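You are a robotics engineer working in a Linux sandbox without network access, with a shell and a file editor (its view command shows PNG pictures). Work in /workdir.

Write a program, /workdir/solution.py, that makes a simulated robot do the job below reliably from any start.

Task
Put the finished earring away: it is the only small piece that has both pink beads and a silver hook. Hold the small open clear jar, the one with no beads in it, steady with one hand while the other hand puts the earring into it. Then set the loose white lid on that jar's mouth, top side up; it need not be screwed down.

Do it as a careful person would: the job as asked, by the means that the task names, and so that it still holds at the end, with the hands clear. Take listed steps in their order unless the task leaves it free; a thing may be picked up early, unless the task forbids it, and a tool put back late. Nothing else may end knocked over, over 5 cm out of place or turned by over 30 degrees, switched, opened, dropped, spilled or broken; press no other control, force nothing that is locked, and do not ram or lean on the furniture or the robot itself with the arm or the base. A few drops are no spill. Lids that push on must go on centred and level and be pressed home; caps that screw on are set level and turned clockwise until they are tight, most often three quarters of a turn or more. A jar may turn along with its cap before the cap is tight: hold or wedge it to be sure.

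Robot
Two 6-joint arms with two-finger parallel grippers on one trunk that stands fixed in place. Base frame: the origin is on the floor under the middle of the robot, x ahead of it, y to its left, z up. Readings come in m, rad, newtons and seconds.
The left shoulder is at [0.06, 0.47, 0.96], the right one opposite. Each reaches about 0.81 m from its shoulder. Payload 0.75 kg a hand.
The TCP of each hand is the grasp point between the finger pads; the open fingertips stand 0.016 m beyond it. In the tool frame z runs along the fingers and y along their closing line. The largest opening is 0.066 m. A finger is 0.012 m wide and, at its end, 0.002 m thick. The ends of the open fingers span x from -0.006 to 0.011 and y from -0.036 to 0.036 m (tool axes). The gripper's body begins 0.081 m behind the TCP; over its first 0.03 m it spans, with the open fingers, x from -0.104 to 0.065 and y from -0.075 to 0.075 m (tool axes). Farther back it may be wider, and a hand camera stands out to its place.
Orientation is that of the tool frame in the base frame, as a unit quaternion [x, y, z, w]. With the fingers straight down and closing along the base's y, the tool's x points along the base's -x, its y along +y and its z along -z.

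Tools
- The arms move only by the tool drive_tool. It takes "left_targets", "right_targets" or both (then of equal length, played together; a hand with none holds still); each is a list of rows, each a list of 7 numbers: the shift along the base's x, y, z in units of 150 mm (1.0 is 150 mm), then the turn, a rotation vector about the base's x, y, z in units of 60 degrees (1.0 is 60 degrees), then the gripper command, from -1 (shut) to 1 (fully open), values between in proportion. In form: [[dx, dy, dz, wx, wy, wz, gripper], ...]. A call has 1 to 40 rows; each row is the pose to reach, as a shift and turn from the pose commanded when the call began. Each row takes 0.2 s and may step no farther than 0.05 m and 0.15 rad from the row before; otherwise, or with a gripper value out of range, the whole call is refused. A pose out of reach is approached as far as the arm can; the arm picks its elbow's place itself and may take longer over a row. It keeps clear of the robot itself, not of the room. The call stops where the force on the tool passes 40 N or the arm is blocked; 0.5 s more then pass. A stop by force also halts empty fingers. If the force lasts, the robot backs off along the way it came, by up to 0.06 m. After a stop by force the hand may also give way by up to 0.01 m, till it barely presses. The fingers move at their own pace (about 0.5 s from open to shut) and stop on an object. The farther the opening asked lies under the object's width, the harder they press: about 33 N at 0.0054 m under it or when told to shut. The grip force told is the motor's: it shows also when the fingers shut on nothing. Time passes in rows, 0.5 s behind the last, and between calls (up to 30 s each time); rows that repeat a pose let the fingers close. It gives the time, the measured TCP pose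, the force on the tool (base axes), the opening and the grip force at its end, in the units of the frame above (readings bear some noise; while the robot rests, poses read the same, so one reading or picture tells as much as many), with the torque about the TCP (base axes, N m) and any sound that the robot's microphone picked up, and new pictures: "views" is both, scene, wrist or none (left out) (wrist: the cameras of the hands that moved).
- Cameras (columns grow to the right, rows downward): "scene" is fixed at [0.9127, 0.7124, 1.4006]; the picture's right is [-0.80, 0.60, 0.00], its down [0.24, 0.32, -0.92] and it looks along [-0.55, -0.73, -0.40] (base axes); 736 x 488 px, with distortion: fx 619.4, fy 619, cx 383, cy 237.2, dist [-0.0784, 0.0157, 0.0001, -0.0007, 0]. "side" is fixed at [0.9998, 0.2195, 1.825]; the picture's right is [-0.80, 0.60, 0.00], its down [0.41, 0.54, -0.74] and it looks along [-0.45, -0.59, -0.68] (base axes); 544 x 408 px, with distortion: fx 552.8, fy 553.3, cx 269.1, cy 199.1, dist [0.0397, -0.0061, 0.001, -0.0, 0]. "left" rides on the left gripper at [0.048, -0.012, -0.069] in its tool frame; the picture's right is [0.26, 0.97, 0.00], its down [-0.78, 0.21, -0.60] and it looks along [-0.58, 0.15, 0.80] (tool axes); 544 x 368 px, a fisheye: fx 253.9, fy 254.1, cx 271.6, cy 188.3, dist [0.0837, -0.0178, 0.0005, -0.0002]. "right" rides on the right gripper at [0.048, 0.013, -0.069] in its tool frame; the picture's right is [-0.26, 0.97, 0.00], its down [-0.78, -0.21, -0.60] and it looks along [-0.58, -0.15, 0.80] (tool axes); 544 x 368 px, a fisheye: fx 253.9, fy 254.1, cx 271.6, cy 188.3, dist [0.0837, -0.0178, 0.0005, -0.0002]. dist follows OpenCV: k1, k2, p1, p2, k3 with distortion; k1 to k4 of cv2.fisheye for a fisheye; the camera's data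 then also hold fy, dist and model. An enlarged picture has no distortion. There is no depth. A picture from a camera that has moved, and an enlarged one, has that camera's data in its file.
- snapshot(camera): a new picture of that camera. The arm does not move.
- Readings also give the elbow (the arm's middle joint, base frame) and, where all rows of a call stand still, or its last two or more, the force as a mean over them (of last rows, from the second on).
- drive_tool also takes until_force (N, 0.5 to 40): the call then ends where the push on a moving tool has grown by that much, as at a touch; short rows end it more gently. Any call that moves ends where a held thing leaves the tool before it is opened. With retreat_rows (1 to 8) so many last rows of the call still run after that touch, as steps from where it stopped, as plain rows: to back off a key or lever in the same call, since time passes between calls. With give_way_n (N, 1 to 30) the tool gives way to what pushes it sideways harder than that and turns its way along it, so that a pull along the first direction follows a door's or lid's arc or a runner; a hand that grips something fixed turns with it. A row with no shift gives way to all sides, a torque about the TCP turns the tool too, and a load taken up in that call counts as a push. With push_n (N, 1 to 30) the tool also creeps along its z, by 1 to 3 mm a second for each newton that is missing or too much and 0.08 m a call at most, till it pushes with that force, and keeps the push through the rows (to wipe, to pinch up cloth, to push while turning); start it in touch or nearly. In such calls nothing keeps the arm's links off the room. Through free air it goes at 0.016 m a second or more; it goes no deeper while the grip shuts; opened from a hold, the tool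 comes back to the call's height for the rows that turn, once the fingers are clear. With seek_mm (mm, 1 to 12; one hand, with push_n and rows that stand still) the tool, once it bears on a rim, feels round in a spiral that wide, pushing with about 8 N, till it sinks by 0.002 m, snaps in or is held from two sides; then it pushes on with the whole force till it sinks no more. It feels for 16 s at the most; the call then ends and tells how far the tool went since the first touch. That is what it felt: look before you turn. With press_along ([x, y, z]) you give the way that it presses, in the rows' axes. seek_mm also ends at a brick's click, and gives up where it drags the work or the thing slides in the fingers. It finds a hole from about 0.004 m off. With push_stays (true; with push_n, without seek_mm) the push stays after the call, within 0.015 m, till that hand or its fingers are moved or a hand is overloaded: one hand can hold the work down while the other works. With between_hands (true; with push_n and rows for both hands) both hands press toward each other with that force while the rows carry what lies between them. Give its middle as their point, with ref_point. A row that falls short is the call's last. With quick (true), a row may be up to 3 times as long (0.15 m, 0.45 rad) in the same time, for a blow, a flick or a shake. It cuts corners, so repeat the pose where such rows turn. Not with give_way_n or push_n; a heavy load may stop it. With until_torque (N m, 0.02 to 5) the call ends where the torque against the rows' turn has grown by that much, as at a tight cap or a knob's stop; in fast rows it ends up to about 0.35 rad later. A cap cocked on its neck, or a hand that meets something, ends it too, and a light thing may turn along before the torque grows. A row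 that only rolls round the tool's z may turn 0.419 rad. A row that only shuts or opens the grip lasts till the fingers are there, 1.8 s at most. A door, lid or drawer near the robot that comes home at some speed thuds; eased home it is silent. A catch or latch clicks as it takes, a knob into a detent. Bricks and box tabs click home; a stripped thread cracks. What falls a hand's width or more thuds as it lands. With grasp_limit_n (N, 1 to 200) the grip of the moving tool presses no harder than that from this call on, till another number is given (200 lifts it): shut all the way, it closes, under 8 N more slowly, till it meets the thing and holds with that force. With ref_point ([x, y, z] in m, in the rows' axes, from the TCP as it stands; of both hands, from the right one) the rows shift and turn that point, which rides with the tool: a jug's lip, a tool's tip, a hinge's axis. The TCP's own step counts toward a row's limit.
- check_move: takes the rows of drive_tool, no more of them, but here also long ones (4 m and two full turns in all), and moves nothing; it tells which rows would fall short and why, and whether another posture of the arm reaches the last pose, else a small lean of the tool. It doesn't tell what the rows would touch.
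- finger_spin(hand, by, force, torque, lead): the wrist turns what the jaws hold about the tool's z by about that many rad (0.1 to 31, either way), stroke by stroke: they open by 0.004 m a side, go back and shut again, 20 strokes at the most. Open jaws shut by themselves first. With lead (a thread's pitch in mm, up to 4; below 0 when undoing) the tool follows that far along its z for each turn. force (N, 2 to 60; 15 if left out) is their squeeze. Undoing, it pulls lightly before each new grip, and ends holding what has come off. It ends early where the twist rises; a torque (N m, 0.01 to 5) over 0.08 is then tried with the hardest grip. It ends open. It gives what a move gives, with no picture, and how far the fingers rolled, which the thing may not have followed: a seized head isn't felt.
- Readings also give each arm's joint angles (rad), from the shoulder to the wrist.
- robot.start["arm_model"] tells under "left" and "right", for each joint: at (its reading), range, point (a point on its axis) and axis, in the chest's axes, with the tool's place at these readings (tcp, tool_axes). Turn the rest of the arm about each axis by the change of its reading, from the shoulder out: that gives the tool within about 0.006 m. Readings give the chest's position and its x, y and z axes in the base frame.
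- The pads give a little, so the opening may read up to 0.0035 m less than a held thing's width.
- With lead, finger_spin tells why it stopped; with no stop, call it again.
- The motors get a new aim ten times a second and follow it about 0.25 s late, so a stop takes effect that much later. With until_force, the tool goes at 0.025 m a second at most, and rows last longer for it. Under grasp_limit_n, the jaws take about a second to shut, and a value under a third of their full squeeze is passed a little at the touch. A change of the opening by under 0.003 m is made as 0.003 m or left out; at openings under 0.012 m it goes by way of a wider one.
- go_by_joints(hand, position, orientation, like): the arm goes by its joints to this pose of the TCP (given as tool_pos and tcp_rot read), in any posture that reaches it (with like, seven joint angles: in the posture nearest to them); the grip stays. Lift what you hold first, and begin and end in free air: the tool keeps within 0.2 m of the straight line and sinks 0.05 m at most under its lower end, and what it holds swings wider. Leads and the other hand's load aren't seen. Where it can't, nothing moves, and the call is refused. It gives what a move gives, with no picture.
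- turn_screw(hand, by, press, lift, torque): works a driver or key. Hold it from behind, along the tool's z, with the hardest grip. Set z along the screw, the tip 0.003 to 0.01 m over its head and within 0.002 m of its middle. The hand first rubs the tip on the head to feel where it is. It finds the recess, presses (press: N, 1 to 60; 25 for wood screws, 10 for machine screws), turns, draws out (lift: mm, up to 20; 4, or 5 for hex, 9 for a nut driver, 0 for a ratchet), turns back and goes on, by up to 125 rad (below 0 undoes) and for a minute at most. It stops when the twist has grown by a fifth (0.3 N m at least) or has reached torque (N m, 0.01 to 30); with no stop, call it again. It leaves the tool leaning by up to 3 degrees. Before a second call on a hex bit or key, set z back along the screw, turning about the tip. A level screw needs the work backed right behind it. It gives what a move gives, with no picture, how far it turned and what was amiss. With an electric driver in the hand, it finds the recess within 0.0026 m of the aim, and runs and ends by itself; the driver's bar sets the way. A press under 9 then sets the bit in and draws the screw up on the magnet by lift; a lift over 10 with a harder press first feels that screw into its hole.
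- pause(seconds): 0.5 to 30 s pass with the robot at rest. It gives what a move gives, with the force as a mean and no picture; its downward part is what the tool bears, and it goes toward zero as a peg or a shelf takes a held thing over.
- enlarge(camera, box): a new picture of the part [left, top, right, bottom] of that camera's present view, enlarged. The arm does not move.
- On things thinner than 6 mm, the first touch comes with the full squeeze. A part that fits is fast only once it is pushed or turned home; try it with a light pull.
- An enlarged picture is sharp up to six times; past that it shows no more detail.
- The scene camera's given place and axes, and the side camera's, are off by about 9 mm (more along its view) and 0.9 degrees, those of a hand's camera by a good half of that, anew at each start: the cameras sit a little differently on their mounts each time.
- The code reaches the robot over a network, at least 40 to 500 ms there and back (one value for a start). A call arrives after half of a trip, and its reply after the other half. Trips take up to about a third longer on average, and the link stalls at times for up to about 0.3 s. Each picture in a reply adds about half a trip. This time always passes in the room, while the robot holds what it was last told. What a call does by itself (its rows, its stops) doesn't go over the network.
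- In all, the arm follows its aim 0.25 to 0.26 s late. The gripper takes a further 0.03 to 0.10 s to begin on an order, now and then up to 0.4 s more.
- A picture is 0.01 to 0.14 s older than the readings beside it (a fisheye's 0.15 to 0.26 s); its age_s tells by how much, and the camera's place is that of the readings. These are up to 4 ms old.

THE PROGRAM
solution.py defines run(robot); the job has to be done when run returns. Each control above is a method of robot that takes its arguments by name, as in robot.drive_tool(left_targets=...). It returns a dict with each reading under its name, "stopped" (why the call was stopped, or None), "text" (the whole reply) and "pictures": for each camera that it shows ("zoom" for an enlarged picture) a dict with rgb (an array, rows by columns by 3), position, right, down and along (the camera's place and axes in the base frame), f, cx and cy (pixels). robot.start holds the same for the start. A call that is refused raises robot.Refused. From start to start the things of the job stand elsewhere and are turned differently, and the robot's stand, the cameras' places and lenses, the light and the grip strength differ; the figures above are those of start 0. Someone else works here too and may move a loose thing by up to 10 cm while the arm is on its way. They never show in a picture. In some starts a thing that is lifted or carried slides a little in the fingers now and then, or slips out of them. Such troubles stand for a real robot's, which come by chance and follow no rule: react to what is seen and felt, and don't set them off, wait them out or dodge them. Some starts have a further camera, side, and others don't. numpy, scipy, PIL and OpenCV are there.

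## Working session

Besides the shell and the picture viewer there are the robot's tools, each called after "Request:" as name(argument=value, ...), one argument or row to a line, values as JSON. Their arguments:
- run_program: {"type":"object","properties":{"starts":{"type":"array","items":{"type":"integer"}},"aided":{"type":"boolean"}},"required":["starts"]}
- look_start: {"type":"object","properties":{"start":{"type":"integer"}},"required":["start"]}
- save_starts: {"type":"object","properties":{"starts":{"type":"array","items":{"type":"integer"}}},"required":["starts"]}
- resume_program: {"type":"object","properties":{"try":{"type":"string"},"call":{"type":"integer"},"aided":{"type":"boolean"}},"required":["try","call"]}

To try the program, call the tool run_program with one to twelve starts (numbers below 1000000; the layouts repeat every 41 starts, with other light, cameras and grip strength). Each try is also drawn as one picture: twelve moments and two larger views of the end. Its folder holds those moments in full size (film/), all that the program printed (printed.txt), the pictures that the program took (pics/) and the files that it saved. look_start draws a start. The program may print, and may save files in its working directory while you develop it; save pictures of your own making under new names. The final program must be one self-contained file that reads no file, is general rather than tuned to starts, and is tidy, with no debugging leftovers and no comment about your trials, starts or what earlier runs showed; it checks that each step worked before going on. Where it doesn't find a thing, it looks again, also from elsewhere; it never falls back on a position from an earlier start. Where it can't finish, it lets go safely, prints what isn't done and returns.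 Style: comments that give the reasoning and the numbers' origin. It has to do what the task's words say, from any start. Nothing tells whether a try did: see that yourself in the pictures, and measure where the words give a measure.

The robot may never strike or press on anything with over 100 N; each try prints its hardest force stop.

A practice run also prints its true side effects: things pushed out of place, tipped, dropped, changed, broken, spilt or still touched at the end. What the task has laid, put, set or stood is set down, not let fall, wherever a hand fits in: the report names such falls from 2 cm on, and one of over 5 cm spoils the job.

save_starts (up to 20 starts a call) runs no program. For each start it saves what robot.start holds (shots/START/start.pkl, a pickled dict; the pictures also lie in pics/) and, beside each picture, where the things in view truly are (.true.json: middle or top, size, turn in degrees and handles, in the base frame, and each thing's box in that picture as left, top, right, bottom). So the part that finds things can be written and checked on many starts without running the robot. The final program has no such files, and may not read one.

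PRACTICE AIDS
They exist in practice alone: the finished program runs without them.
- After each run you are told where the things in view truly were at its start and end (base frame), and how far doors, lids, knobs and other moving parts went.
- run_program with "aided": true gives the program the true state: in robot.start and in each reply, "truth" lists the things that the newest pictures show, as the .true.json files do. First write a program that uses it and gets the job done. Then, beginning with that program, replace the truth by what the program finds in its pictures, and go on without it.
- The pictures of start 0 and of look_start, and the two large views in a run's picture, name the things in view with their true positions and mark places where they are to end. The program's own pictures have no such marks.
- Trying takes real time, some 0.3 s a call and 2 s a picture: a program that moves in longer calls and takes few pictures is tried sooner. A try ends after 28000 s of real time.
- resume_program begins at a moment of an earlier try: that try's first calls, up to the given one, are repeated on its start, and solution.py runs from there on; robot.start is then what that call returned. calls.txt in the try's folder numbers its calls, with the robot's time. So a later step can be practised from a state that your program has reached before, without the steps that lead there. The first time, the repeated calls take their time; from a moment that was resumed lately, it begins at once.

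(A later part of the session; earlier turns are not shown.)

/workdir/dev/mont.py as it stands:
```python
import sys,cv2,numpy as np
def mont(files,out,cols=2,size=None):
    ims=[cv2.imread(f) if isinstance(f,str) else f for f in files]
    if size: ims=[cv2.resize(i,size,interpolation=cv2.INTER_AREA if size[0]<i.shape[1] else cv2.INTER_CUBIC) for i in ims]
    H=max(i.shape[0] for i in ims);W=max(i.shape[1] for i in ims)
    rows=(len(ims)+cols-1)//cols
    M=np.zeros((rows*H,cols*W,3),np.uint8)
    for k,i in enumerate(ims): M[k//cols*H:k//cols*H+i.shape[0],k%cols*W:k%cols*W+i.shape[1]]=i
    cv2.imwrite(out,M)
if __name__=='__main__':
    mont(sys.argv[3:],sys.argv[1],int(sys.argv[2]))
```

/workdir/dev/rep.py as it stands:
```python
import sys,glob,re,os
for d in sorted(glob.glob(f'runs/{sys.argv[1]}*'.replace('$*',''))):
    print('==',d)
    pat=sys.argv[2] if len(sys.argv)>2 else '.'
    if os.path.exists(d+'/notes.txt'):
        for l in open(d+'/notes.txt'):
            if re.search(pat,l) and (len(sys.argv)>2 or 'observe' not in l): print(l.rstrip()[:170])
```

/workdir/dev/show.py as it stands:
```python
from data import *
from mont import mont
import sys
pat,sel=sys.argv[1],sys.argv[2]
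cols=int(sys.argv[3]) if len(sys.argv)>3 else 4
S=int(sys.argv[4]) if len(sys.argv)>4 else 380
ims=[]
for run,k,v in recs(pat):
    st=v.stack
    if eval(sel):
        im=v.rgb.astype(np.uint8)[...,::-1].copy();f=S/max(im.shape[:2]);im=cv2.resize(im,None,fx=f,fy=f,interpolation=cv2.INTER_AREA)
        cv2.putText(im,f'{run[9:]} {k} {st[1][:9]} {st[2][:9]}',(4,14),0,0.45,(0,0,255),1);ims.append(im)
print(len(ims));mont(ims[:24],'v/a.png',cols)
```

Request:
run_program(
  starts=[13,14,15,16,17,18,19,20,21,22],
  aided=true,
)

```text
start 13: the program ran to its end; ended at 219 s after 103 calls; force stops 0; side effects: none; picture: runs/041_start13/film.png
truly, at the start (base frame, m): spare bead jar middle [0.418, -0.059, 0.789], turned 63.0 degrees; bead earring middle [0.434, -0.178, 0.761], turned 148.0 degrees; jar lid middle [0.43, 0.17, 0.766], turned -90.0 degrees; bead drop middle [0.44, -0.163, 0.763], turned to -60.6 degrees (shut -125.0, open 125.0); round-nose pliers handle middle [0.532, -0.055, 0.766], turned to -0.0 degrees (shut 0.0, open 15.0); round-nose pliers middle [0.557, -0.051, 0.766], turned -90.0 degrees; sorting dish middle [0.6, -0.2, 0.772], turned -90.0 degrees; sorting dish middle [0.58, 0.38, 0.772], turned -90.0 degrees
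truly, at the end (base frame, m): spare bead jar middle [0.424, -0.054, 0.789], turned 63.0 degrees; bead earring middle [0.42, -0.059, 0.765], turned 107.0 degrees; jar lid middle [0.424, -0.054, 0.818], turned -79.0 degrees; sorting dish middle [0.58, 0.38, 0.772], turned -90.0 degrees; sponge middle [0.58, -0.48, 0.776]; kitchen scale tare button middle [0.524, 0.615, 0.779], slid to -0.0 (shut 0.0, open 0.002); brass bangle middle [0.62, -0.37, 0.762], turned -90.0 degrees; sorting dish middle [0.6, -0.2, 0.772], turned -90.0 degrees; bead drop middle [0.412, -0.063, 0.767], turned to -125.0 degrees (shut -125.0, open 125.0); steel bangle middle [0.65, -0.285, 0.762], turned -90.0 degrees; sorting dish middle [0.66, 0.47, 0.772], turned -90.0 degrees; water jug middle [0.63, -0.625, 0.832], turned -70.0 degrees
truly, parts that move: bead drop turns from -125 (shut) to 125 (open) degrees: -60.6 at the start, -125 to -12.1 on the way, -125 at the end; round-nose pliers handle turns from 0 (shut) to 15 (open) degrees: -0 at the start, -0 to -0 on the way, -0 at the end; flat-nose pliers handle turns from 0 (shut) to 24 (open) degrees: -0 at the start, -0 to -0 on the way, -0 at the end; resin lamp key slides from 0 (shut) to 2 (open) mm: -0 at the start, -0 to -0 on the way, -0 at the end; kitchen scale tare button slides from 0 (shut) to 2 (open) mm: -0 at the start, -0 to -0 on the way, -0 at the end; hook eye turns from 0 (shut) to 70 (open) degrees: -0 at the start, -0 to -0 on the way, -0 at the end; hook eye turns from 0 (shut) to 70 (open) degrees: -0 at the start, -0 to -0 on the way, -0 at the end; hook eye turns from 0 (shut) to 70 (open) degrees: -0 at the start, -0 to -0 on the way, -0 at the end

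start 14: the program ran to its end; ended at 198 s after 90 calls; force stops 0; side effects: none; picture: runs/041_start14/film.png
truly, at the start (base frame, m): spare bead jar middle [0.427, -0.083, 0.789], turned 16.0 degrees; bead earring middle [0.379, -0.213, 0.761], turned 29.0 degrees; jar lid middle [0.43, 0.17, 0.766], turned -90.0 degrees; bead drop middle [0.389, -0.226, 0.763], turned to -60.6 degrees (shut -125.0, open 125.0); round-nose pliers handle middle [0.532, -0.055, 0.766], turned to -0.0 degrees (shut 0.0, open 15.0); round-nose pliers middle [0.557, -0.052, 0.766], turned -90.0 degrees; bead link middle [0.622, 0.113, 0.763], turned 66.0 degrees; sorting dish middle [0.6, -0.2, 0.772], turned -90.0 degrees; brass bangle middle [0.62, -0.37, 0.762], turned -90.0 degrees
truly, at the end (base frame, m): spare bead jar middle [0.434, -0.081, 0.789], turned 15.0 degrees; bead earring middle [0.432, -0.084, 0.765], turned 131.0 degrees; jar lid middle [0.434, -0.081, 0.818], turned -37.0 degrees; sorting dish middle [0.58, 0.38, 0.772], turned -90.0 degrees; sponge middle [0.58, -0.48, 0.776]; brass bangle middle [0.62, -0.37, 0.762], turned -90.0 degrees; bead drop middle [0.426, -0.091, 0.767], turned to -120.0 degrees (shut -125.0, open 125.0); sorting dish middle [0.6, -0.2, 0.772], turned -90.0 degrees; water jug middle [0.63, -0.625, 0.832], turned -70.0 degrees; steel bangle middle [0.65, -0.285, 0.762], turned -90.0 degrees; sorting dish middle [0.66, 0.47, 0.772], turned -90.0 degrees
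truly, parts that move: bead drop turns from -125 (shut) to 125 (open) degrees: -60.6 at the start, -123.4 to -11.4 on the way, -120 at the end; round-nose pliers handle turns from 0 (shut) to 15 (open) degrees: -0 at the start, -0 to -0 on the way, -0 at the end; flat-nose pliers handle turns from 0 (shut) to 24 (open) degrees: -0 at the start, -0 to -0 on the way, -0 at the end

start 15: the program ran to its end; ended at 216 s after 92 calls; force stops 0; side effects: none; picture: runs/041_start15/film.png
truly, at the start (base frame, m): spare bead jar middle [0.363, 0.063, 0.789], turned -114.0 degrees; bead earring middle [0.413, -0.094, 0.761], turned -89.0 degrees; jar lid middle [0.43, 0.12, 0.766], turned -90.0 degrees; bead drop middle [0.398, -0.097, 0.763], turned to -60.6 degrees (shut -125.0, open 125.0); round-nose pliers handle middle [0.532, -0.105, 0.766], turned to -0.0 degrees (shut 0.0, open 15.0); round-nose pliers middle [0.557, -0.102, 0.766], turned -90.0 degrees; sorting dish middle [0.58, 0.33, 0.772], turned -90.0 degrees; ear hook middle [0.605, 0.076, 0.761], turned -29.0 degrees; sorting dish middle [0.6, -0.25, 0.772], turned -90.0 degrees; bead link middle [0.622, 0.063, 0.763], turned 66.0 degrees; ear hook middle [0.621, 0.05, 0.761], turned -5.0 degrees; ear hook middle [0.621, 0.019, 0.761], turned 9.0 degrees; ear hook middle [0.62, 0.045, 0.761], turned -92.0 degrees; ear hook middle [0.62, 0.019, 0.761], turned -166.0 degrees; sorting dish middle [0.66, 0.42, 0.772], turned -90.0 degrees
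truly, at the end (base frame, m): spare bead jar middle [0.36, 0.06, 0.789], turned -113.0 degrees; bead earring middle [0.357, 0.056, 0.765], turned 140.0 degrees; jar lid middle [0.36, 0.06, 0.818], turned -62.0 degrees; sorting dish middle [0.58, 0.33, 0.772], turned -90.0 degrees; sponge middle [0.58, -0.53, 0.776]; brass bangle middle [0.62, -0.42, 0.762], turned -90.0 degrees; sorting dish middle [0.6, -0.25, 0.772], turned -90.0 degrees; sorting dish middle [0.66, 0.42, 0.772], turned -90.0 degrees; steel bangle middle [0.65, -0.335, 0.762], turned -90.0 degrees; bead drop middle [0.352, 0.048, 0.767], turned to -116.8 degrees (shut -125.0, open 125.0); round-nose pliers handle middle [0.532, -0.105, 0.766], turned to -0.0 degrees (shut 0.0, open 15.0); kitchen scale middle [0.61, 0.62, 0.769], turned -90.0 degrees; round-nose pliers middle [0.557, -0.102, 0.766], turned -90.0 degrees
truly, parts that move: bead drop turns from -125 (shut) to 125 (open) degrees: -60.6 at the start, -116.8 to -15.4 on the way, -116.8 at the end; round-nose pliers handle turns from 0 (shut) to 15 (open) degrees: -0 at the start, -0 to -0 on the way, -0 at the end; flat-nose pliers handle turns from 0 (shut) to 24 (open) degrees: -0 at the start, -0 to -0 on the way, -0 at the end

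start 16: the program ran to its end; ended at 196 s after 91 calls; force stops 0; side effects: none; picture: runs/041_start16/film.png
truly, at the start (base frame, m): spare bead jar middle [0.346, -0.075, 0.789], turned -111.0 degrees; bead earring middle [0.386, -0.166, 0.761], turned -41.0 degrees; jar lid middle [0.38, 0.12, 0.766], turned -90.0 degrees; round-nose pliers handle middle [0.482, -0.105, 0.766], turned to -0.0 degrees (shut 0.0, open 15.0); bead link middle [0.572, 0.063, 0.763], turned 66.0 degrees; round-nose pliers middle [0.507, -0.102, 0.766], turned -90.0 degrees; bead drop middle [0.378, -0.18, 0.763], turned to -60.6 degrees (shut -125.0, open 125.0); bead link middle [0.628, 0.109, 0.763], turned 145.0 degrees; bead link middle [0.631, 0.095, 0.763], turned 101.0 degrees; bead link middle [0.636, 0.086, 0.763], turned 51.0 degrees; bead link middle [0.643, 0.095, 0.764], turned 117.0 degrees; bead link middle [0.645, 0.088, 0.763], turned 171.0 degrees; bead link middle [0.644, 0.104, 0.763], turned 134.0 degrees; sorting dish middle [0.53, 0.33, 0.772], turned -90.0 degrees; flat-nose pliers handle middle [0.684, -0.025, 0.764], turned to -0.0 degrees (shut 0.0, open 24.0); flat-nose pliers middle [0.689, -0.064, 0.765], turned -90.0 degrees
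truly, at the end (base frame, m): spare bead jar middle [0.341, -0.078, 0.789], turned -111.0 degrees; bead earring middle [0.336, -0.08, 0.765], turned 124.0 degrees; jar lid middle [0.341, -0.078, 0.818], turned -141.0 degrees; sorting dish middle [0.53, 0.33, 0.772], turned -90.0 degrees; kitchen scale tare button middle [0.474, 0.565, 0.779], slid to -0.0 (shut 0.0, open 0.002); sponge middle [0.53, -0.53, 0.776]; brass bangle middle [0.57, -0.42, 0.762], turned -90.0 degrees; sorting dish middle [0.55, -0.25, 0.772], turned -90.0 degrees; steel bangle middle [0.6, -0.335, 0.762], turned -90.0 degrees; head pin middle [0.526, 0.213, 0.761], turned 169.0 degrees; sorting dish middle [0.61, 0.42, 0.772], turned -90.0 degrees; bead drop middle [0.33, -0.086, 0.767], turned to -122.1 degrees (shut -125.0, open 125.0); round-nose pliers handle middle [0.482, -0.105, 0.766], turned to -0.0 degrees (shut 0.0, open 15.0); kitchen scale middle [0.56, 0.62, 0.769], turned -90.0 degrees; water jug middle [0.58, -0.675, 0.832], turned -70.0 degrees; round-nose pliers middle [0.507, -0.102, 0.766], turned -90.0 degrees
truly, parts that move: round-nose pliers handle turns from 0 (shut) to 15 (open) degrees: -0 at the start, -0 to -0 on the way, -0 at the end; bead drop turns from -125 (shut) to 125 (open) degrees: -60.6 at the start, -122.1 to -12 on the way, -122.1 at the end; flat-nose pliers handle turns from 0 (shut) to 24 (open) degrees: -0 at the start, -0 to -0 on the way, -0 at the end; kitchen scale tare button slides from 0 (shut) to 2 (open) mm: -0 at the start, -0 to -0 on the way, -0 at the end

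start 17: the program ran to its end; ended at 215 s after 97 calls; force stops 0; side effects: none; picture: runs/041_start17/film.png
truly, at the start (base frame, m): spare bead jar middle [0.385, 0.086, 0.789], turned -138.0 degrees; bead earring middle [0.436, -0.196, 0.761], turned 120.0 degrees; jar lid middle [0.43, 0.17, 0.766], turned -90.0 degrees; bead drop middle [0.449, -0.186, 0.763], turned to -60.6 degrees (shut -125.0, open 125.0); round-nose pliers handle middle [0.532, -0.055, 0.766], turned to -0.0 degrees (shut 0.0, open 15.0); round-nose pliers middle [0.557, -0.052, 0.766], turned -90.0 degrees; sorting dish middle [0.6, -0.2, 0.772], turned -90.0 degrees; sorting dish middle [0.58, 0.38, 0.772], turned -90.0 degrees; ear hook middle [0.637, 0.191, 0.761], turned -1.0 degrees; bead link middle [0.622, 0.113, 0.763], turned 66.0 degrees; steel bangle middle [0.65, -0.285, 0.762], turned -90.0 degrees
truly, at the end (base frame, m): spare bead jar middle [0.389, 0.089, 0.789], turned -136.0 degrees; bead earring middle [0.381, 0.089, 0.775], turned 133.0 degrees; jar lid middle [0.389, 0.089, 0.818], turned -72.0 degrees; sorting dish middle [0.58, 0.38, 0.772], turned -90.0 degrees; sponge middle [0.58, -0.48, 0.776]; bead drop middle [0.376, 0.099, 0.783], turned to -125.0 degrees (shut -125.0, open 125.0); brass bangle middle [0.62, -0.37, 0.762], turned -90.0 degrees; sorting dish middle [0.6, -0.2, 0.772], turned -90.0 degrees; water jug middle [0.63, -0.625, 0.832], turned -70.0 degrees; sorting dish middle [0.66, 0.47, 0.772], turned -90.0 degrees; steel bangle middle [0.65, -0.285, 0.762], turned -90.0 degrees; ear hook middle [0.637, 0.191, 0.761], turned -1.0 degrees
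truly, parts that move: bead drop turns from -125 (shut) to 125 (open) degrees: -60.6 at the start, -125 to -14.3 on the way, -125 at the end; round-nose pliers handle turns from 0 (shut) to 15 (open) degrees: -0 at the start, -0 to -0 on the way, -0 at the end; flat-nose pliers handle turns from 0 (shut) to 24 (open) degrees: -0 at the start, -0 to -0 on the way, -0 at the end; kitchen scale tare button slides from 0 (shut) to 2 (open) mm: -0 at the start, -0 to -0 on the way, -0 at the end; hook eye turns from 0 (shut) to 70 (open) degrees: -0 at the start, -0 to -0 on the way, -0 at the end

start 18: the program ran to its end; ended at 136 s after 69 calls; force stops 0; side effects: none; picture: runs/041_start18/film.png
truly, at the start (base frame, m): spare bead jar middle [0.445, -0.055, 0.789], turned 141.0 degrees; bead earring middle [0.335, -0.188, 0.761], turned 98.0 degrees; jar lid middle [0.38, 0.07, 0.766], turned -90.0 degrees; bead drop middle [0.35, -0.183, 0.763], turned to -60.6 degrees (shut -125.0, open 125.0); round-nose pliers handle middle [0.482, -0.155, 0.766], turned to -0.0 degrees (shut 0.0, open 15.0); ear hook middle [0.555, 0.026, 0.761], turned -29.0 degrees; round-nose pliers middle [0.507, -0.152, 0.766], turned -90.0 degrees; ear hook middle [0.571, 0.0, 0.761], turned -5.0 degrees; bead link middle [0.572, 0.013, 0.763], turned 66.0 degrees; ear hook middle [0.57, -0.005, 0.761], turned -92.0 degrees; ear hook middle [0.571, -0.031, 0.761], turned 9.0 degrees; ear hook middle [0.57, -0.031, 0.761], turned -166.0 degrees; sorting dish middle [0.53, 0.28, 0.772], turned -90.0 degrees
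truly, at the end (base frame, m): spare bead jar middle [0.445, -0.055, 0.789], turned 141.0 degrees; bead earring middle [0.335, -0.188, 0.761], turned 98.0 degrees; jar lid middle [0.38, 0.07, 0.766], turned -90.0 degrees; kitchen scale tare button middle [0.474, 0.515, 0.779], slid to -0.0 (shut 0.0, open 0.002); bead drop middle [0.35, -0.183, 0.763], turned to -60.6 degrees (shut -125.0, open 125.0); sorting dish middle [0.53, 0.28, 0.772], turned -90.0 degrees; sorting dish middle [0.55, -0.3, 0.772], turned -90.0 degrees; brass bangle middle [0.57, -0.47, 0.762], turned -90.0 degrees; sponge middle [0.53, -0.58, 0.776]; steel bangle middle [0.6, -0.385, 0.762], turned -90.0 degrees; round-nose pliers handle middle [0.482, -0.155, 0.766], turned to -0.0 degrees (shut 0.0, open 15.0); sorting dish middle [0.61, 0.37, 0.772], turned -90.0 degrees; kitchen scale middle [0.56, 0.57, 0.769], turned -90.0 degrees; round-nose pliers middle [0.507, -0.152, 0.766], turned -90.0 degrees
truly, parts that move: bead drop turns from -125 (shut) to 125 (open) degrees: -60.6 at the start, -60.6 to -60.6 on the way, -60.6 at the end; round-nose pliers handle turns from 0 (shut) to 15 (open) degrees: -0 at the start, -0 to -0 on the way, -0 at the end; kitchen scale tare button slides from 0 (shut) to 2 (open) mm: -0 at the start, -0 to -0 on the way, -0 at the end; flat-nose pliers handle turns from 0 (shut) to 24 (open) degrees: -0 at the start, -0 to -0 on the way, -0 at the end; hook eye turns from 0 (shut) to 70 (open) degrees: -0 at the start, -0 to -0 on the way, -0 at the end
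the earring is not where it was: starting the step over
the earring is not where it was: starting the step over
the earring is not where it was: starting the step over
the earring is not where it was: starting the step over
the earring is not where it was: starting the step over
the earring is not where it was: starting the step over
Not done: the earring is not in the jar, and the lid is not on.

start 19: the program ran to its end; ended at 458 s after 158 calls; force stops 0; side effects: none; picture: runs/041_start19/film.png
truly, at the start (base frame, m): spare bead jar middle [0.341, 0.013, 0.789], turned -134.0 degrees; bead earring middle [0.347, -0.058, 0.761], turned -136.0 degrees; jar lid middle [0.38, 0.12, 0.766], turned -90.0 degrees; bead drop middle [0.334, -0.049, 0.763], turned to -60.6 degrees (shut -125.0, open 125.0); round-nose pliers handle middle [0.482, -0.105, 0.766], turned to -0.0 degrees (shut 0.0, open 15.0); round-nose pliers middle [0.507, -0.101, 0.766], turned -90.0 degrees; sorting dish middle [0.55, -0.25, 0.772], turned -90.0 degrees; flat-nose pliers handle middle [0.684, -0.025, 0.764], turned to -0.0 degrees (shut 0.0, open 24.0); flat-nose pliers middle [0.689, -0.064, 0.765], turned -90.0 degrees; steel bangle middle [0.6, -0.335, 0.762], turned -90.0 degrees; heart charm middle [0.7, -0.172, 0.77], turned 20.0 degrees
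truly, at the end (base frame, m): spare bead jar middle [0.344, 0.01, 0.789], turned -133.0 degrees; bead earring middle [0.346, -0.062, 0.761], turned -152.0 degrees; jar lid middle [0.38, 0.12, 0.766], turned -90.0 degrees; sorting dish middle [0.53, 0.33, 0.772], turned -90.0 degrees; sponge middle [0.53, -0.53, 0.776]; brass bangle middle [0.57, -0.42, 0.762], turned -90.0 degrees; sorting dish middle [0.55, -0.25, 0.772], turned -90.0 degrees; sorting dish middle [0.61, 0.42, 0.772], turned -90.0 degrees; steel bangle middle [0.6, -0.335, 0.762], turned -90.0 degrees; kitchen scale middle [0.56, 0.62, 0.769], turned -90.0 degrees; round-nose pliers handle middle [0.482, -0.105, 0.766], turned to -0.0 degrees (shut 0.0, open 15.0); water jug middle [0.58, -0.675, 0.832], turned -70.0 degrees; round-nose pliers middle [0.507, -0.101, 0.766], turned -90.0 degrees; bead drop middle [0.334, -0.049, 0.763], turned to -43.5 degrees (shut -125.0, open 125.0)
truly, parts that move: bead drop turns from -125 (shut) to 125 (open) degrees: -60.6 at the start, -60.6 to -6.9 on the way, -43.5 at the end; round-nose pliers handle turns from 0 (shut) to 15 (open) degrees: -0 at the start, -0 to -0 on the way, -0 at the end; flat-nose pliers handle turns from 0 (shut) to 24 (open) degrees: -0 at the start, -0 to -0 on the way, -0 at the end; kitchen scale tare button slides from 0 (shut) to 2 (open) mm: -0 at the start, -0 to -0 on the way, -0 at the end; resin lamp key slides from 0 (shut) to 2 (open) mm: -0 at the start, -0 to -0 on the way, -0 at the end; cleaner time key slides from 0 (shut) to 2 (open) mm: -0 at the start, -0 to -0 on the way, -0 at the end; cleaner start key slides from 0 (shut) to 2 (open) mm: -0 at the start, -0 to -0 on the way, -0 at the end; cleaner lid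 turns from 0 (shut) to 100 (open) degrees: -0 at the start, -0 to -0 on the way, -0 at the end
the jar is not where it was: starting the step over
the jar is not where it was: starting the step over
the jar is not where it was: starting the step over
the jar was not found: starting the step over
Not done: the earring is not in the jar, and the lid is not on.

start 20: the program ran to its end; ended at 309 s after 143 calls; force stops 0; side effects: none; picture: runs/041_start20/film.png
truly, at the start (base frame, m): spare bead jar middle [0.472, 0.027, 0.789], turned 55.0 degrees; bead earring middle [0.451, -0.071, 0.761], turned 40.0 degrees; jar lid middle [0.38, 0.12, 0.766], turned -90.0 degrees; bead drop middle [0.463, -0.082, 0.763], turned to -60.6 degrees (shut -125.0, open 125.0); round-nose pliers handle middle [0.482, -0.105, 0.766], turned to -0.0 degrees (shut 0.0, open 15.0); round-nose pliers middle [0.507, -0.102, 0.766], turned -90.0 degrees; sorting dish middle [0.55, -0.25, 0.772], turned -90.0 degrees; ear hook middle [0.571, 0.019, 0.761], turned 9.0 degrees; ear hook middle [0.57, 0.019, 0.761], turned -166.0 degrees; ear hook middle [0.57, 0.045, 0.761], turned -92.0 degrees; ear hook middle [0.571, 0.05, 0.761], turned -5.0 degrees; ear hook middle [0.555, 0.076, 0.761], turned -29.0 degrees; bead link middle [0.572, 0.063, 0.763], turned 66.0 degrees; bead link middle [0.636, 0.086, 0.763], turned 51.0 degrees; flat-nose pliers handle middle [0.684, -0.025, 0.764], turned to -0.0 degrees (shut 0.0, open 24.0); bead link middle [0.631, 0.095, 0.763], turned 101.0 degrees
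truly, at the end (base frame, m): spare bead jar middle [0.474, 0.027, 0.789], turned 58.0 degrees; bead earring middle [0.468, 0.025, 0.765], turned 81.0 degrees; jar lid middle [0.474, 0.027, 0.818], turned -101.0 degrees; sorting dish middle [0.53, 0.33, 0.772], turned -90.0 degrees; kitchen scale tare button middle [0.474, 0.565, 0.779], slid to -0.0 (shut 0.0, open 0.002); sponge middle [0.53, -0.53, 0.776]; brass bangle middle [0.57, -0.42, 0.762], turned -90.0 degrees; sorting dish middle [0.55, -0.25, 0.772], turned -90.0 degrees; head pin middle [0.518, 0.214, 0.761], turned 160.0 degrees; head pin middle [0.522, 0.214, 0.761], turned 164.0 degrees; head pin middle [0.526, 0.213, 0.761], turned 169.0 degrees; sorting dish middle [0.61, 0.42, 0.772], turned -90.0 degrees; head pin middle [0.531, 0.213, 0.761], turned 174.0 degrees; head pin middle [0.535, 0.216, 0.761], turned 178.0 degrees; head pin middle [0.539, 0.213, 0.761], turned -178.0 degrees; steel bangle middle [0.6, -0.335, 0.762], turned -90.0 degrees
truly, parts that move: bead drop turns from -125 (shut) to 125 (open) degrees: -60.6 at the start, -125 to -11.9 on the way, -117.9 at the end; round-nose pliers handle turns from 0 (shut) to 15 (open) degrees: -0 at the start, -0 to -0 on the way, -0 at the end; flat-nose pliers handle turns from 0 (shut) to 24 (open) degrees: -0 at the start, -0 to -0 on the way, -0 at the end; kitchen scale tare button slides from 0 (shut) to 2 (open) mm: -0 at the start, -0 to -0 on the way, -0 at the end; hook eye turns from 0 (shut) to 70 (open) degrees: -0 at the start, -0 to -0 on the way, -0 at the end; hook eye turns from 0 (shut) to 70 (open) degrees: -0 at the start, -0 to -0 on the way, -0 at the end; hook eye turns from 0 (shut) to 70 (open) degrees: -0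 at the start, -0 to -0 on the way, -0 at the end; hook eye turns from 0 (shut) to 70 (open) degrees: -0 at the start, -0 to -0 on the way, -0 at the end
the jar is not where it was: starting the step over
the jar is not where it was: starting the step over

start 21: the program ran to its end; ended at 230 s after 109 calls; force stops 0; side effects: none; picture: runs/041_start21/film.png
truly, at the start (base frame, m): spare bead jar middle [0.465, 0.106, 0.789], turned 159.0 degrees; bead earring middle [0.395, -0.078, 0.761], turned -114.0 degrees; jar lid middle [0.48, 0.22, 0.766], turned -90.0 degrees; bead drop middle [0.38, -0.074, 0.763], turned to -60.6 degrees (shut -125.0, open 125.0); round-nose pliers handle middle [0.582, -0.005, 0.766], turned to -0.0 degrees (shut 0.0, open 15.0); round-nose pliers middle [0.607, -0.001, 0.766], turned -90.0 degrees; sorting dish middle [0.65, -0.15, 0.772], turned -90.0 degrees; head pin middle [0.618, 0.314, 0.761], turned 160.0 degrees; ear hook middle [0.642, 0.255, 0.761], turned -35.0 degrees; ear hook middle [0.655, 0.176, 0.761], turned -29.0 degrees
truly, at the end (base frame, m): spare bead jar middle [0.458, 0.052, 0.789], turned 160.0 degrees; bead earring middle [0.453, 0.048, 0.765], turned 128.0 degrees; jar lid middle [0.458, 0.052, 0.818], turned -109.0 degrees; sponge middle [0.63, -0.43, 0.776]; sorting dish middle [0.63, 0.43, 0.772], turned -90.0 degrees; head pin middle [0.618, 0.314, 0.761], turned 160.0 degrees; ear hook middle [0.642, 0.255, 0.761], turned -35.0 degrees; brass bangle middle [0.67, -0.32, 0.762], turned -90.0 degrees; water jug middle [0.68, -0.575, 0.832], turned -70.0 degrees
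truly, parts that move: bead drop turns from -125 (shut) to 125 (open) degrees: -60.6 at the start, -125 to -10.6 on the way, -121.8 at the end; round-nose pliers handle turns from 0 (shut) to 15 (open) degrees: -0 at the start, -0 to -0 on the way, -0 at the end; pin end turns from 0 (shut) to 85 (open) degrees: -0 at the start, -0 to -0 on the way, -0 at the end; pin end turns from 0 (shut) to 85 (open) degrees: -0 at the start, -0 to -0 on the way, -0 at the end; pin end turns from 0 (shut) to 85 (open) degrees: -0 at the start, -0 to -0 on the way, -0 at the end

start 22: the program ran to its end; ended at 198 s after 114 calls; force stops 1, the hardest at 40 N; side effects: earring drop is still touched; picture: runs/041_start22/film.png
truly, at the start (base frame, m): spare bead jar middle [0.475, -0.089, 0.789], turned 51.0 degrees; bead earring middle [0.406, -0.151, 0.761], turned -164.0 degrees; jar lid middle [0.43, 0.17, 0.766], turned -90.0 degrees; bead drop middle [0.4, -0.136, 0.763], turned to -60.6 degrees (shut -125.0, open 125.0); round-nose pliers handle middle [0.532, -0.055, 0.766], turned to -0.0 degrees (shut 0.0, open 15.0); round-nose pliers middle [0.557, -0.052, 0.766], turned -90.0 degrees; sorting dish middle [0.6, -0.2, 0.772], turned -90.0 degrees
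truly, at the end (base frame, m): spare bead jar middle [0.405, 0.024, 0.789], turned 50.0 degrees; bead earring middle [0.416, -0.17, 0.848], turned 148.0 degrees; jar lid middle [0.43, 0.17, 0.766], turned -90.0 degrees; bead drop middle [0.417, -0.161, 0.861], turned to -12.4 degrees (shut -125.0, open 125.0); round-nose pliers handle middle [0.532, -0.055, 0.766], turned to -0.0 degrees (shut 0.0, open 15.0); round-nose pliers middle [0.557, -0.052, 0.766], turned -90.0 degrees; sorting dish middle [0.6, -0.2, 0.772], turned -90.0 degrees; ear hook middle [0.621, 0.069, 0.761], turned 9.0 degrees; ear hook middle [0.62, 0.069, 0.761], turned -166.0 degrees; ear hook middle [0.62, 0.095, 0.761], turned -92.0 degrees; ear hook middle [0.621, 0.1, 0.761], turned -5.0 degrees; bead link middle [0.622, 0.113, 0.763], turned 66.0 degrees; steel bangle middle [0.65, -0.285, 0.762], turned -90.0 degrees; brass bangle middle [0.62, -0.37, 0.762], turned -90.0 degrees; flat-nose pliers handle middle [0.734, 0.025, 0.764], turned to -0.0 degrees (shut 0.0, open 24.0); flat-nose pliers middle [0.739, -0.014, 0.765], turned -90.0 degrees
truly, parts that move: bead drop turns from -125 (shut) to 125 (open) degrees: -60.6 at the start, -60.6 to -10.8 on the way, -12.4 at the end; round-nose pliers handle turns from 0 (shut) to 15 (open) degrees: -0 at the start, -0 to -0 on the way, -0 at the end; flat-nose pliers handle turns from 0 (shut) to 24 (open) degrees: -0 at the start, -0 to -0 on the way, -0 at the end
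the jar is not where it was: starting the step over
the left hand was stopped: stopped in row 4 (left hand): the force on the tool passed its limit at 40 N (the readings are from after the stop); the commanded pose is now the measured one: starting the step over
the right hand was stopped: right hand out of reach, approached as far as the arm can: starting the step over
the left hand was stopped: left hand out of reach, approached as far as the arm can: starting the step over
the left hand was stopped: left hand out of reach, approached as far as the arm can: starting the step over
the left hand was stopped: left hand out of reach, approached as far as the arm can: starting the step over
Not done: the earring is not in the jar, and the lid is not on.
the right hand was stopped: right hand out of reach, approached as far as the arm can: starting the step over
the right hand was stopped: right hand out of reach, approached as far as the arm can: starting the step over
the right hand was stopped: right hand out of reach, approached as far as the arm can: starting the step over
the right hand was stopped: right hand out of reach, approached as far as the arm can: starting the step over
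the right hand was stopped: right hand out of reach, approached as far as the arm can: starting the step over
the right hand was stopped: right hand out of reach, approached as far as the arm can: starting the step over
Not done: the hands are not clear.
```

```bash
cd /workdir; python dev/rep.py 041_start18 | grep -v observe | cut -c1-150 | head -30; python dev/show.py 041_start18 "k>=4 and k<12" 4 400
```

```text
== runs/041_start18
   qualities [0.91, 0.92, 0.9, 0.91]
 measure left lid [368.2  60.2 776.1] [ 99.4  51.7 993.7] 0.922
 measure earring [ 337.7 -199.2  763. ] 0.889 0.004 2.744 -1
   qualities [0.93, 0.92, 0.93, 0.92]
 measure right jar [437.4 -72.4 808.4] [118.6  20.3 992.7] 0.931
 measure earring [ 336.8 -198.7  763. ] 0.91 0.005 2.743 -1
pick plan (0, 25, 0, 0, 0.0)
!! the earring is not where it was
   qualities [0.93, 0.9, 0.93, 0.91]
 measure right jar [437.5 -72.3 808.6] [118.7  18.5 992.8] 0.932
 measure earring [ 336.6 -199.4  763. ] 0.913 0.003 2.744 -1
pick plan (0, 25, 0, 0, 0.0)
!! the earring is not where it was
   qualities [0.92, 0.91, 0.91, 0.92]
 measure right jar [437.1 -71.8 808.5] [119.8  18.9 992.6] 0.923
 measure earring [ 336.4 -199.4  763. ] 0.907 0.004 2.743 -1
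pick plan (0, 25, 0, 0, 0.0)
!! the earring is not where it was
   qualities [0.92, 0.92, 0.92, 0.91]
 measure right jar [437.2 -72.3 808.5] [118.9  18.7 992.7] 0.923
 measure earring [ 337.1 -199.   763. ] 0.914 0.004 2.745 -1
pick plan (0, 25, 0, 0, 0.0)
!! the earring is not where it was
   qualities [0.92, 0.92, 0.92, 0.92]
 measure right jar [437.2 -71.9 808.5] [118.3  16.7 992.8] 0.919
 measure earring [ 336.6 -199.3  763. ] 0.913 0.004 2.743 -1
pick plan (0, 25, 0, 0, 0.0)
!! the earring is not where it was
   qualities [0.92, 0.91, 0.92, 0.91]
8
```

View /workdir/v/a.png

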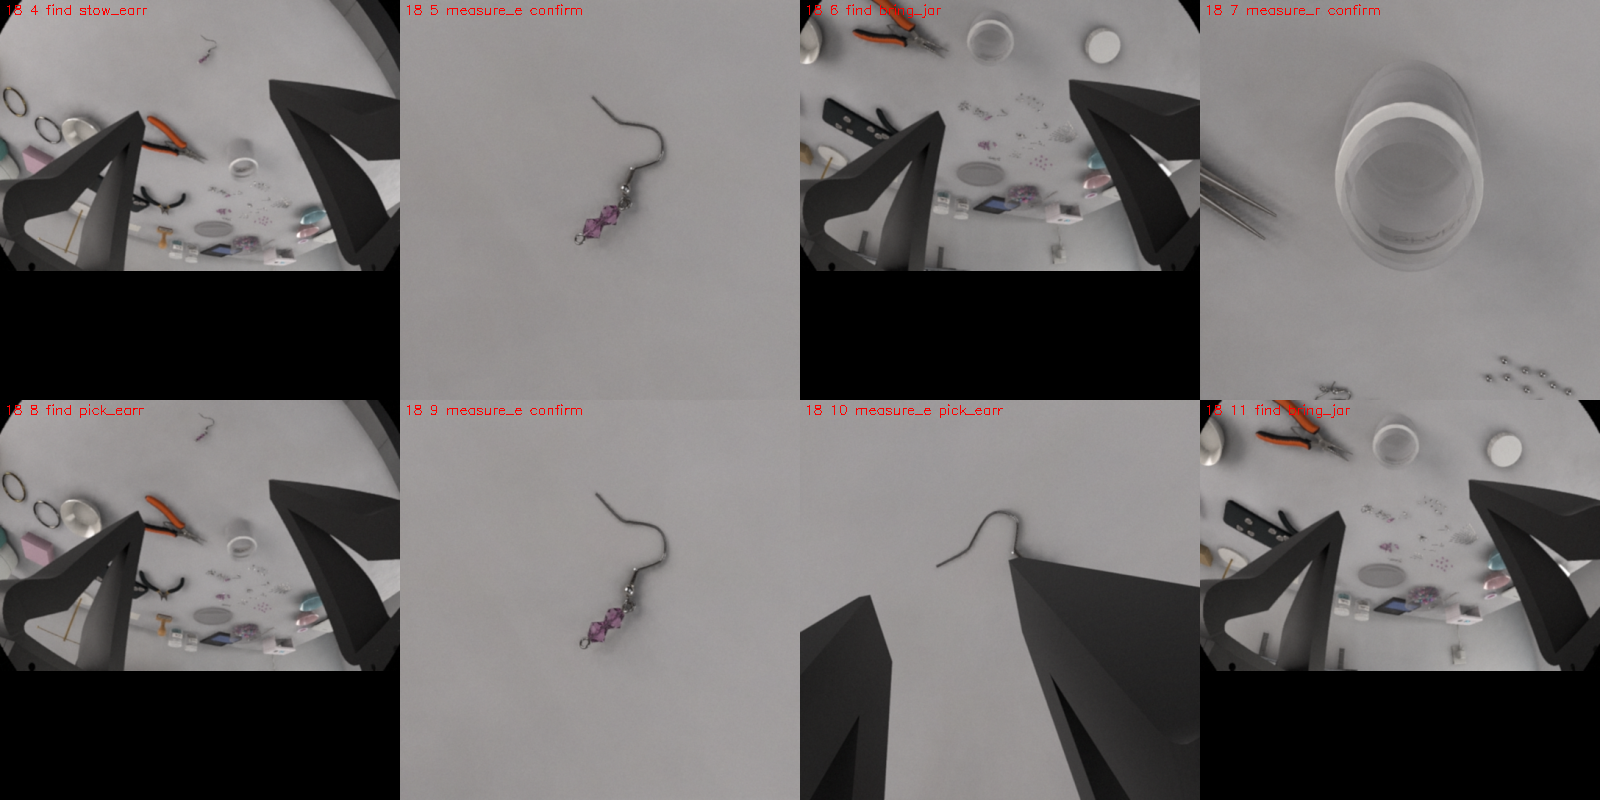

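```bash
cd /workdir && python dev/rep.py '041_start19' | grep -v observe | cut -c1-150 | head -50; python dev/rep.py '041_start20' | grep -B4 -A1 '!!' | cut -c1-150; python dev/show.py 041_start19 "k>=6 and 'measure_round' in st and k<40" 5 380
```

```text
== runs/041_start19
   qualities [0.99, 0.99, 0.98, 0.99]
 measure left lid [385.1 123.1 776.1] [ 53.9  36.4 997.9] 0.989
 measure earring [336.3 -47.2 763. ] 0.958 0.007 4.928 -1
   qualities [0.8, 0.8, 0.8, 0.82]
 measure left jar [345.2  13.3 807.8] [  2.8 -13.  999.9] 0.819
 measure earring [335.9 -48.3 763. ] 0.951 0.009 4.922 -1
pick plan (1, 5, 0, 0, 0.55)
 measure earring [335.3 -47.7 763. ] 0.974 0.008 4.978 -1
 measure earring [334.9 -47.5 763. ] 0.754 0.01 4.952 -1
 measure earring [334.4 -47.2 763. ] 0.523 0.024 4.98 -1
 measure earring [334.3 -47.8 761.8] 0.528 0.041 4.973 -1
 floor [334.5 -48.  758.8] [-0.3 -0.2  3. ]
 take earring 0.005
hold plan ('left', -20, 55, 0.32)
   qualities [0.6, 0.59, 0.41, 0.57, 0.39, 0.4, 0.38, 0.36, 0.41, 0.44, 0.4, 0.35, 0.42, 0.42]
 measure left jar [333.3  19.5 808.1] [ 22.  -20.1 999.6] 0.601
   qualities [0.58, 0.46, 0.48, 0.63, 0.44, 0.38, 0.36, 0.46, 0.38, 0.38, 0.37, 0.45, 0.4, 0.41]
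 measure left jar [333.9   6.1 803.7] [-14.3 -49.9 998.7] 0.629
 take jar 0.045
insert plan (100, -35, 40, 0.03, 1.68)
   qualities [0.32, 0.43, 0.36, 0.43, 0.31, 0.31, 0.34, 0.34, 0.25, 0.36, 0.36, 0.43, 0.29, 0.26]
!! the jar is not where it was
   qualities [0.46, 0.47, 0.37, 0.46, 0.47, 0.43, 0.48, 0.54, 0.41, 0.48, 0.46, 0.42, 0.47, 0.45]
 measure left jar [343.   13.4 817.1] [-78.4 -85.2 993.3] 0.541
hold plan ('left', -20, 55, 0.11)
   qualities [0.75, 0.75, 0.59, 0.59, 0.52, 0.5, 0.46, 0.37, 0.5, 0.58, 0.52, 0.52, 0.39, 0.35]
 measure left jar [335.    9.4 803.9] [-10.  -16.2 999.8] 0.754
   qualities [0.53, 0.54, 0.48, 0.52, 0.43, 0.38, 0.37, 0.41, 0.33, 0.34, 0.4, 0.41, 0.44, 0.36]
 measure left jar [334.3   2.1 802.9] [-21.  -48.3 998.6] 0.539
 take jar 0.045
insert plan (100, -35, 40, 0.031, 1.62)
   qualities [0.43, 0.5, 0.49, 0.38, 0.36, 0.34, 0.37, 0.29, 0.34, 0.33, 0.34, 0.32, 0.35, 0.24]
!! the jar is not where it was
   qualities [0.44, 0.49, 0.36, 0.3, 0.51, 0.47, 0.51, 0.5, 0.42, 0.47, 0.59, 0.59, 0.56, 0.43]
 measure left jar [345.4  10.2 805.9] [ 34.8   4.2 999.4] 0.591
hold plan ('left', -20, 55, 0.37)
   qualities [0.74, 0.74, 0.63, 0.54, 0.46, 0.49, 0.46, 0.42, 0.45, 0.42, 0.45, 0.35, 0.46, 0.42]
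 measure left jar [335.2   8.1 803.7] [ -8.9 -13.7 999.9] 0.744
   qualities [0.58, 0.55, 0.55, 0.47, 0.41, 0.36, 0.45, 0.39, 0.34, 0.39, 0.32, 0.39, 0.43, 0.37]
 measure left jar [332.6  14.7 806.6] [ 14.4 -13.4 999.8] 0.582
 take jar 0.045
insert plan (100, -35, 40, 0.032, 1.6)
   qualities [0.28, 0.29, 0.28, 0.2, 0.26, 0.28, 0.32, 0.36, 0.27, 0.32, 0.33, 0.32, 0.33, 0.29]
!! the jar is not where it was
   qualities [0.46, 0.51, 0.48, 0.48, 0.48, 0.42, 0.47, 0.43, 0.44, 0.44, 0.45, 0.45, 0.44, 0.45]
   qualities [0.53, 0.54, 0.54, 0.54, 0.43, 0.42, 0.42, 0.42, 0.43, 0.43, 0.43, 0.44, 0.46, 0.39]
   qualities [0.33, 0.37, 0.3, 0.29, 0.45, 0.4, 0.36, 0.38, 0.37, 0.35, 0.41, 0.4, 0.42, 0.38]
!! the jar was not found
 measure left jar [492.5  37.9 820.8] [ 38.2  69.6 996.8] 0.823
 take jar 0.044
insert plan (260, 40, 65, 0.036, 1.95)
   qualities [0.2, 0.16, 0.39, 0.36, 0.16, 0.14, 0.44, 0.38, 0.14, 0.42, 0.36, 0.42, 0.46, 0.29]
!! the jar is not where it was
   qualities [0.94, 0.93, 0.93, 0.93]
--
 measure left jar [495.8  40.2 817.8] [ 40.6  66.5 997. ] 0.873
 take jar 0.045
insert plan (260, 40, 65, 0.033, 2.09)
   qualities [0.15, 0.13, 0.39, 0.17, 0.15, 0.12, 0.32, 0.15, 0.43, 0.36, 0.3, 0.25, 0.49, 0.46]
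!! the jar is not where it was
   qualities [0.92, 0.92, 0.92, 0.91]
14
```

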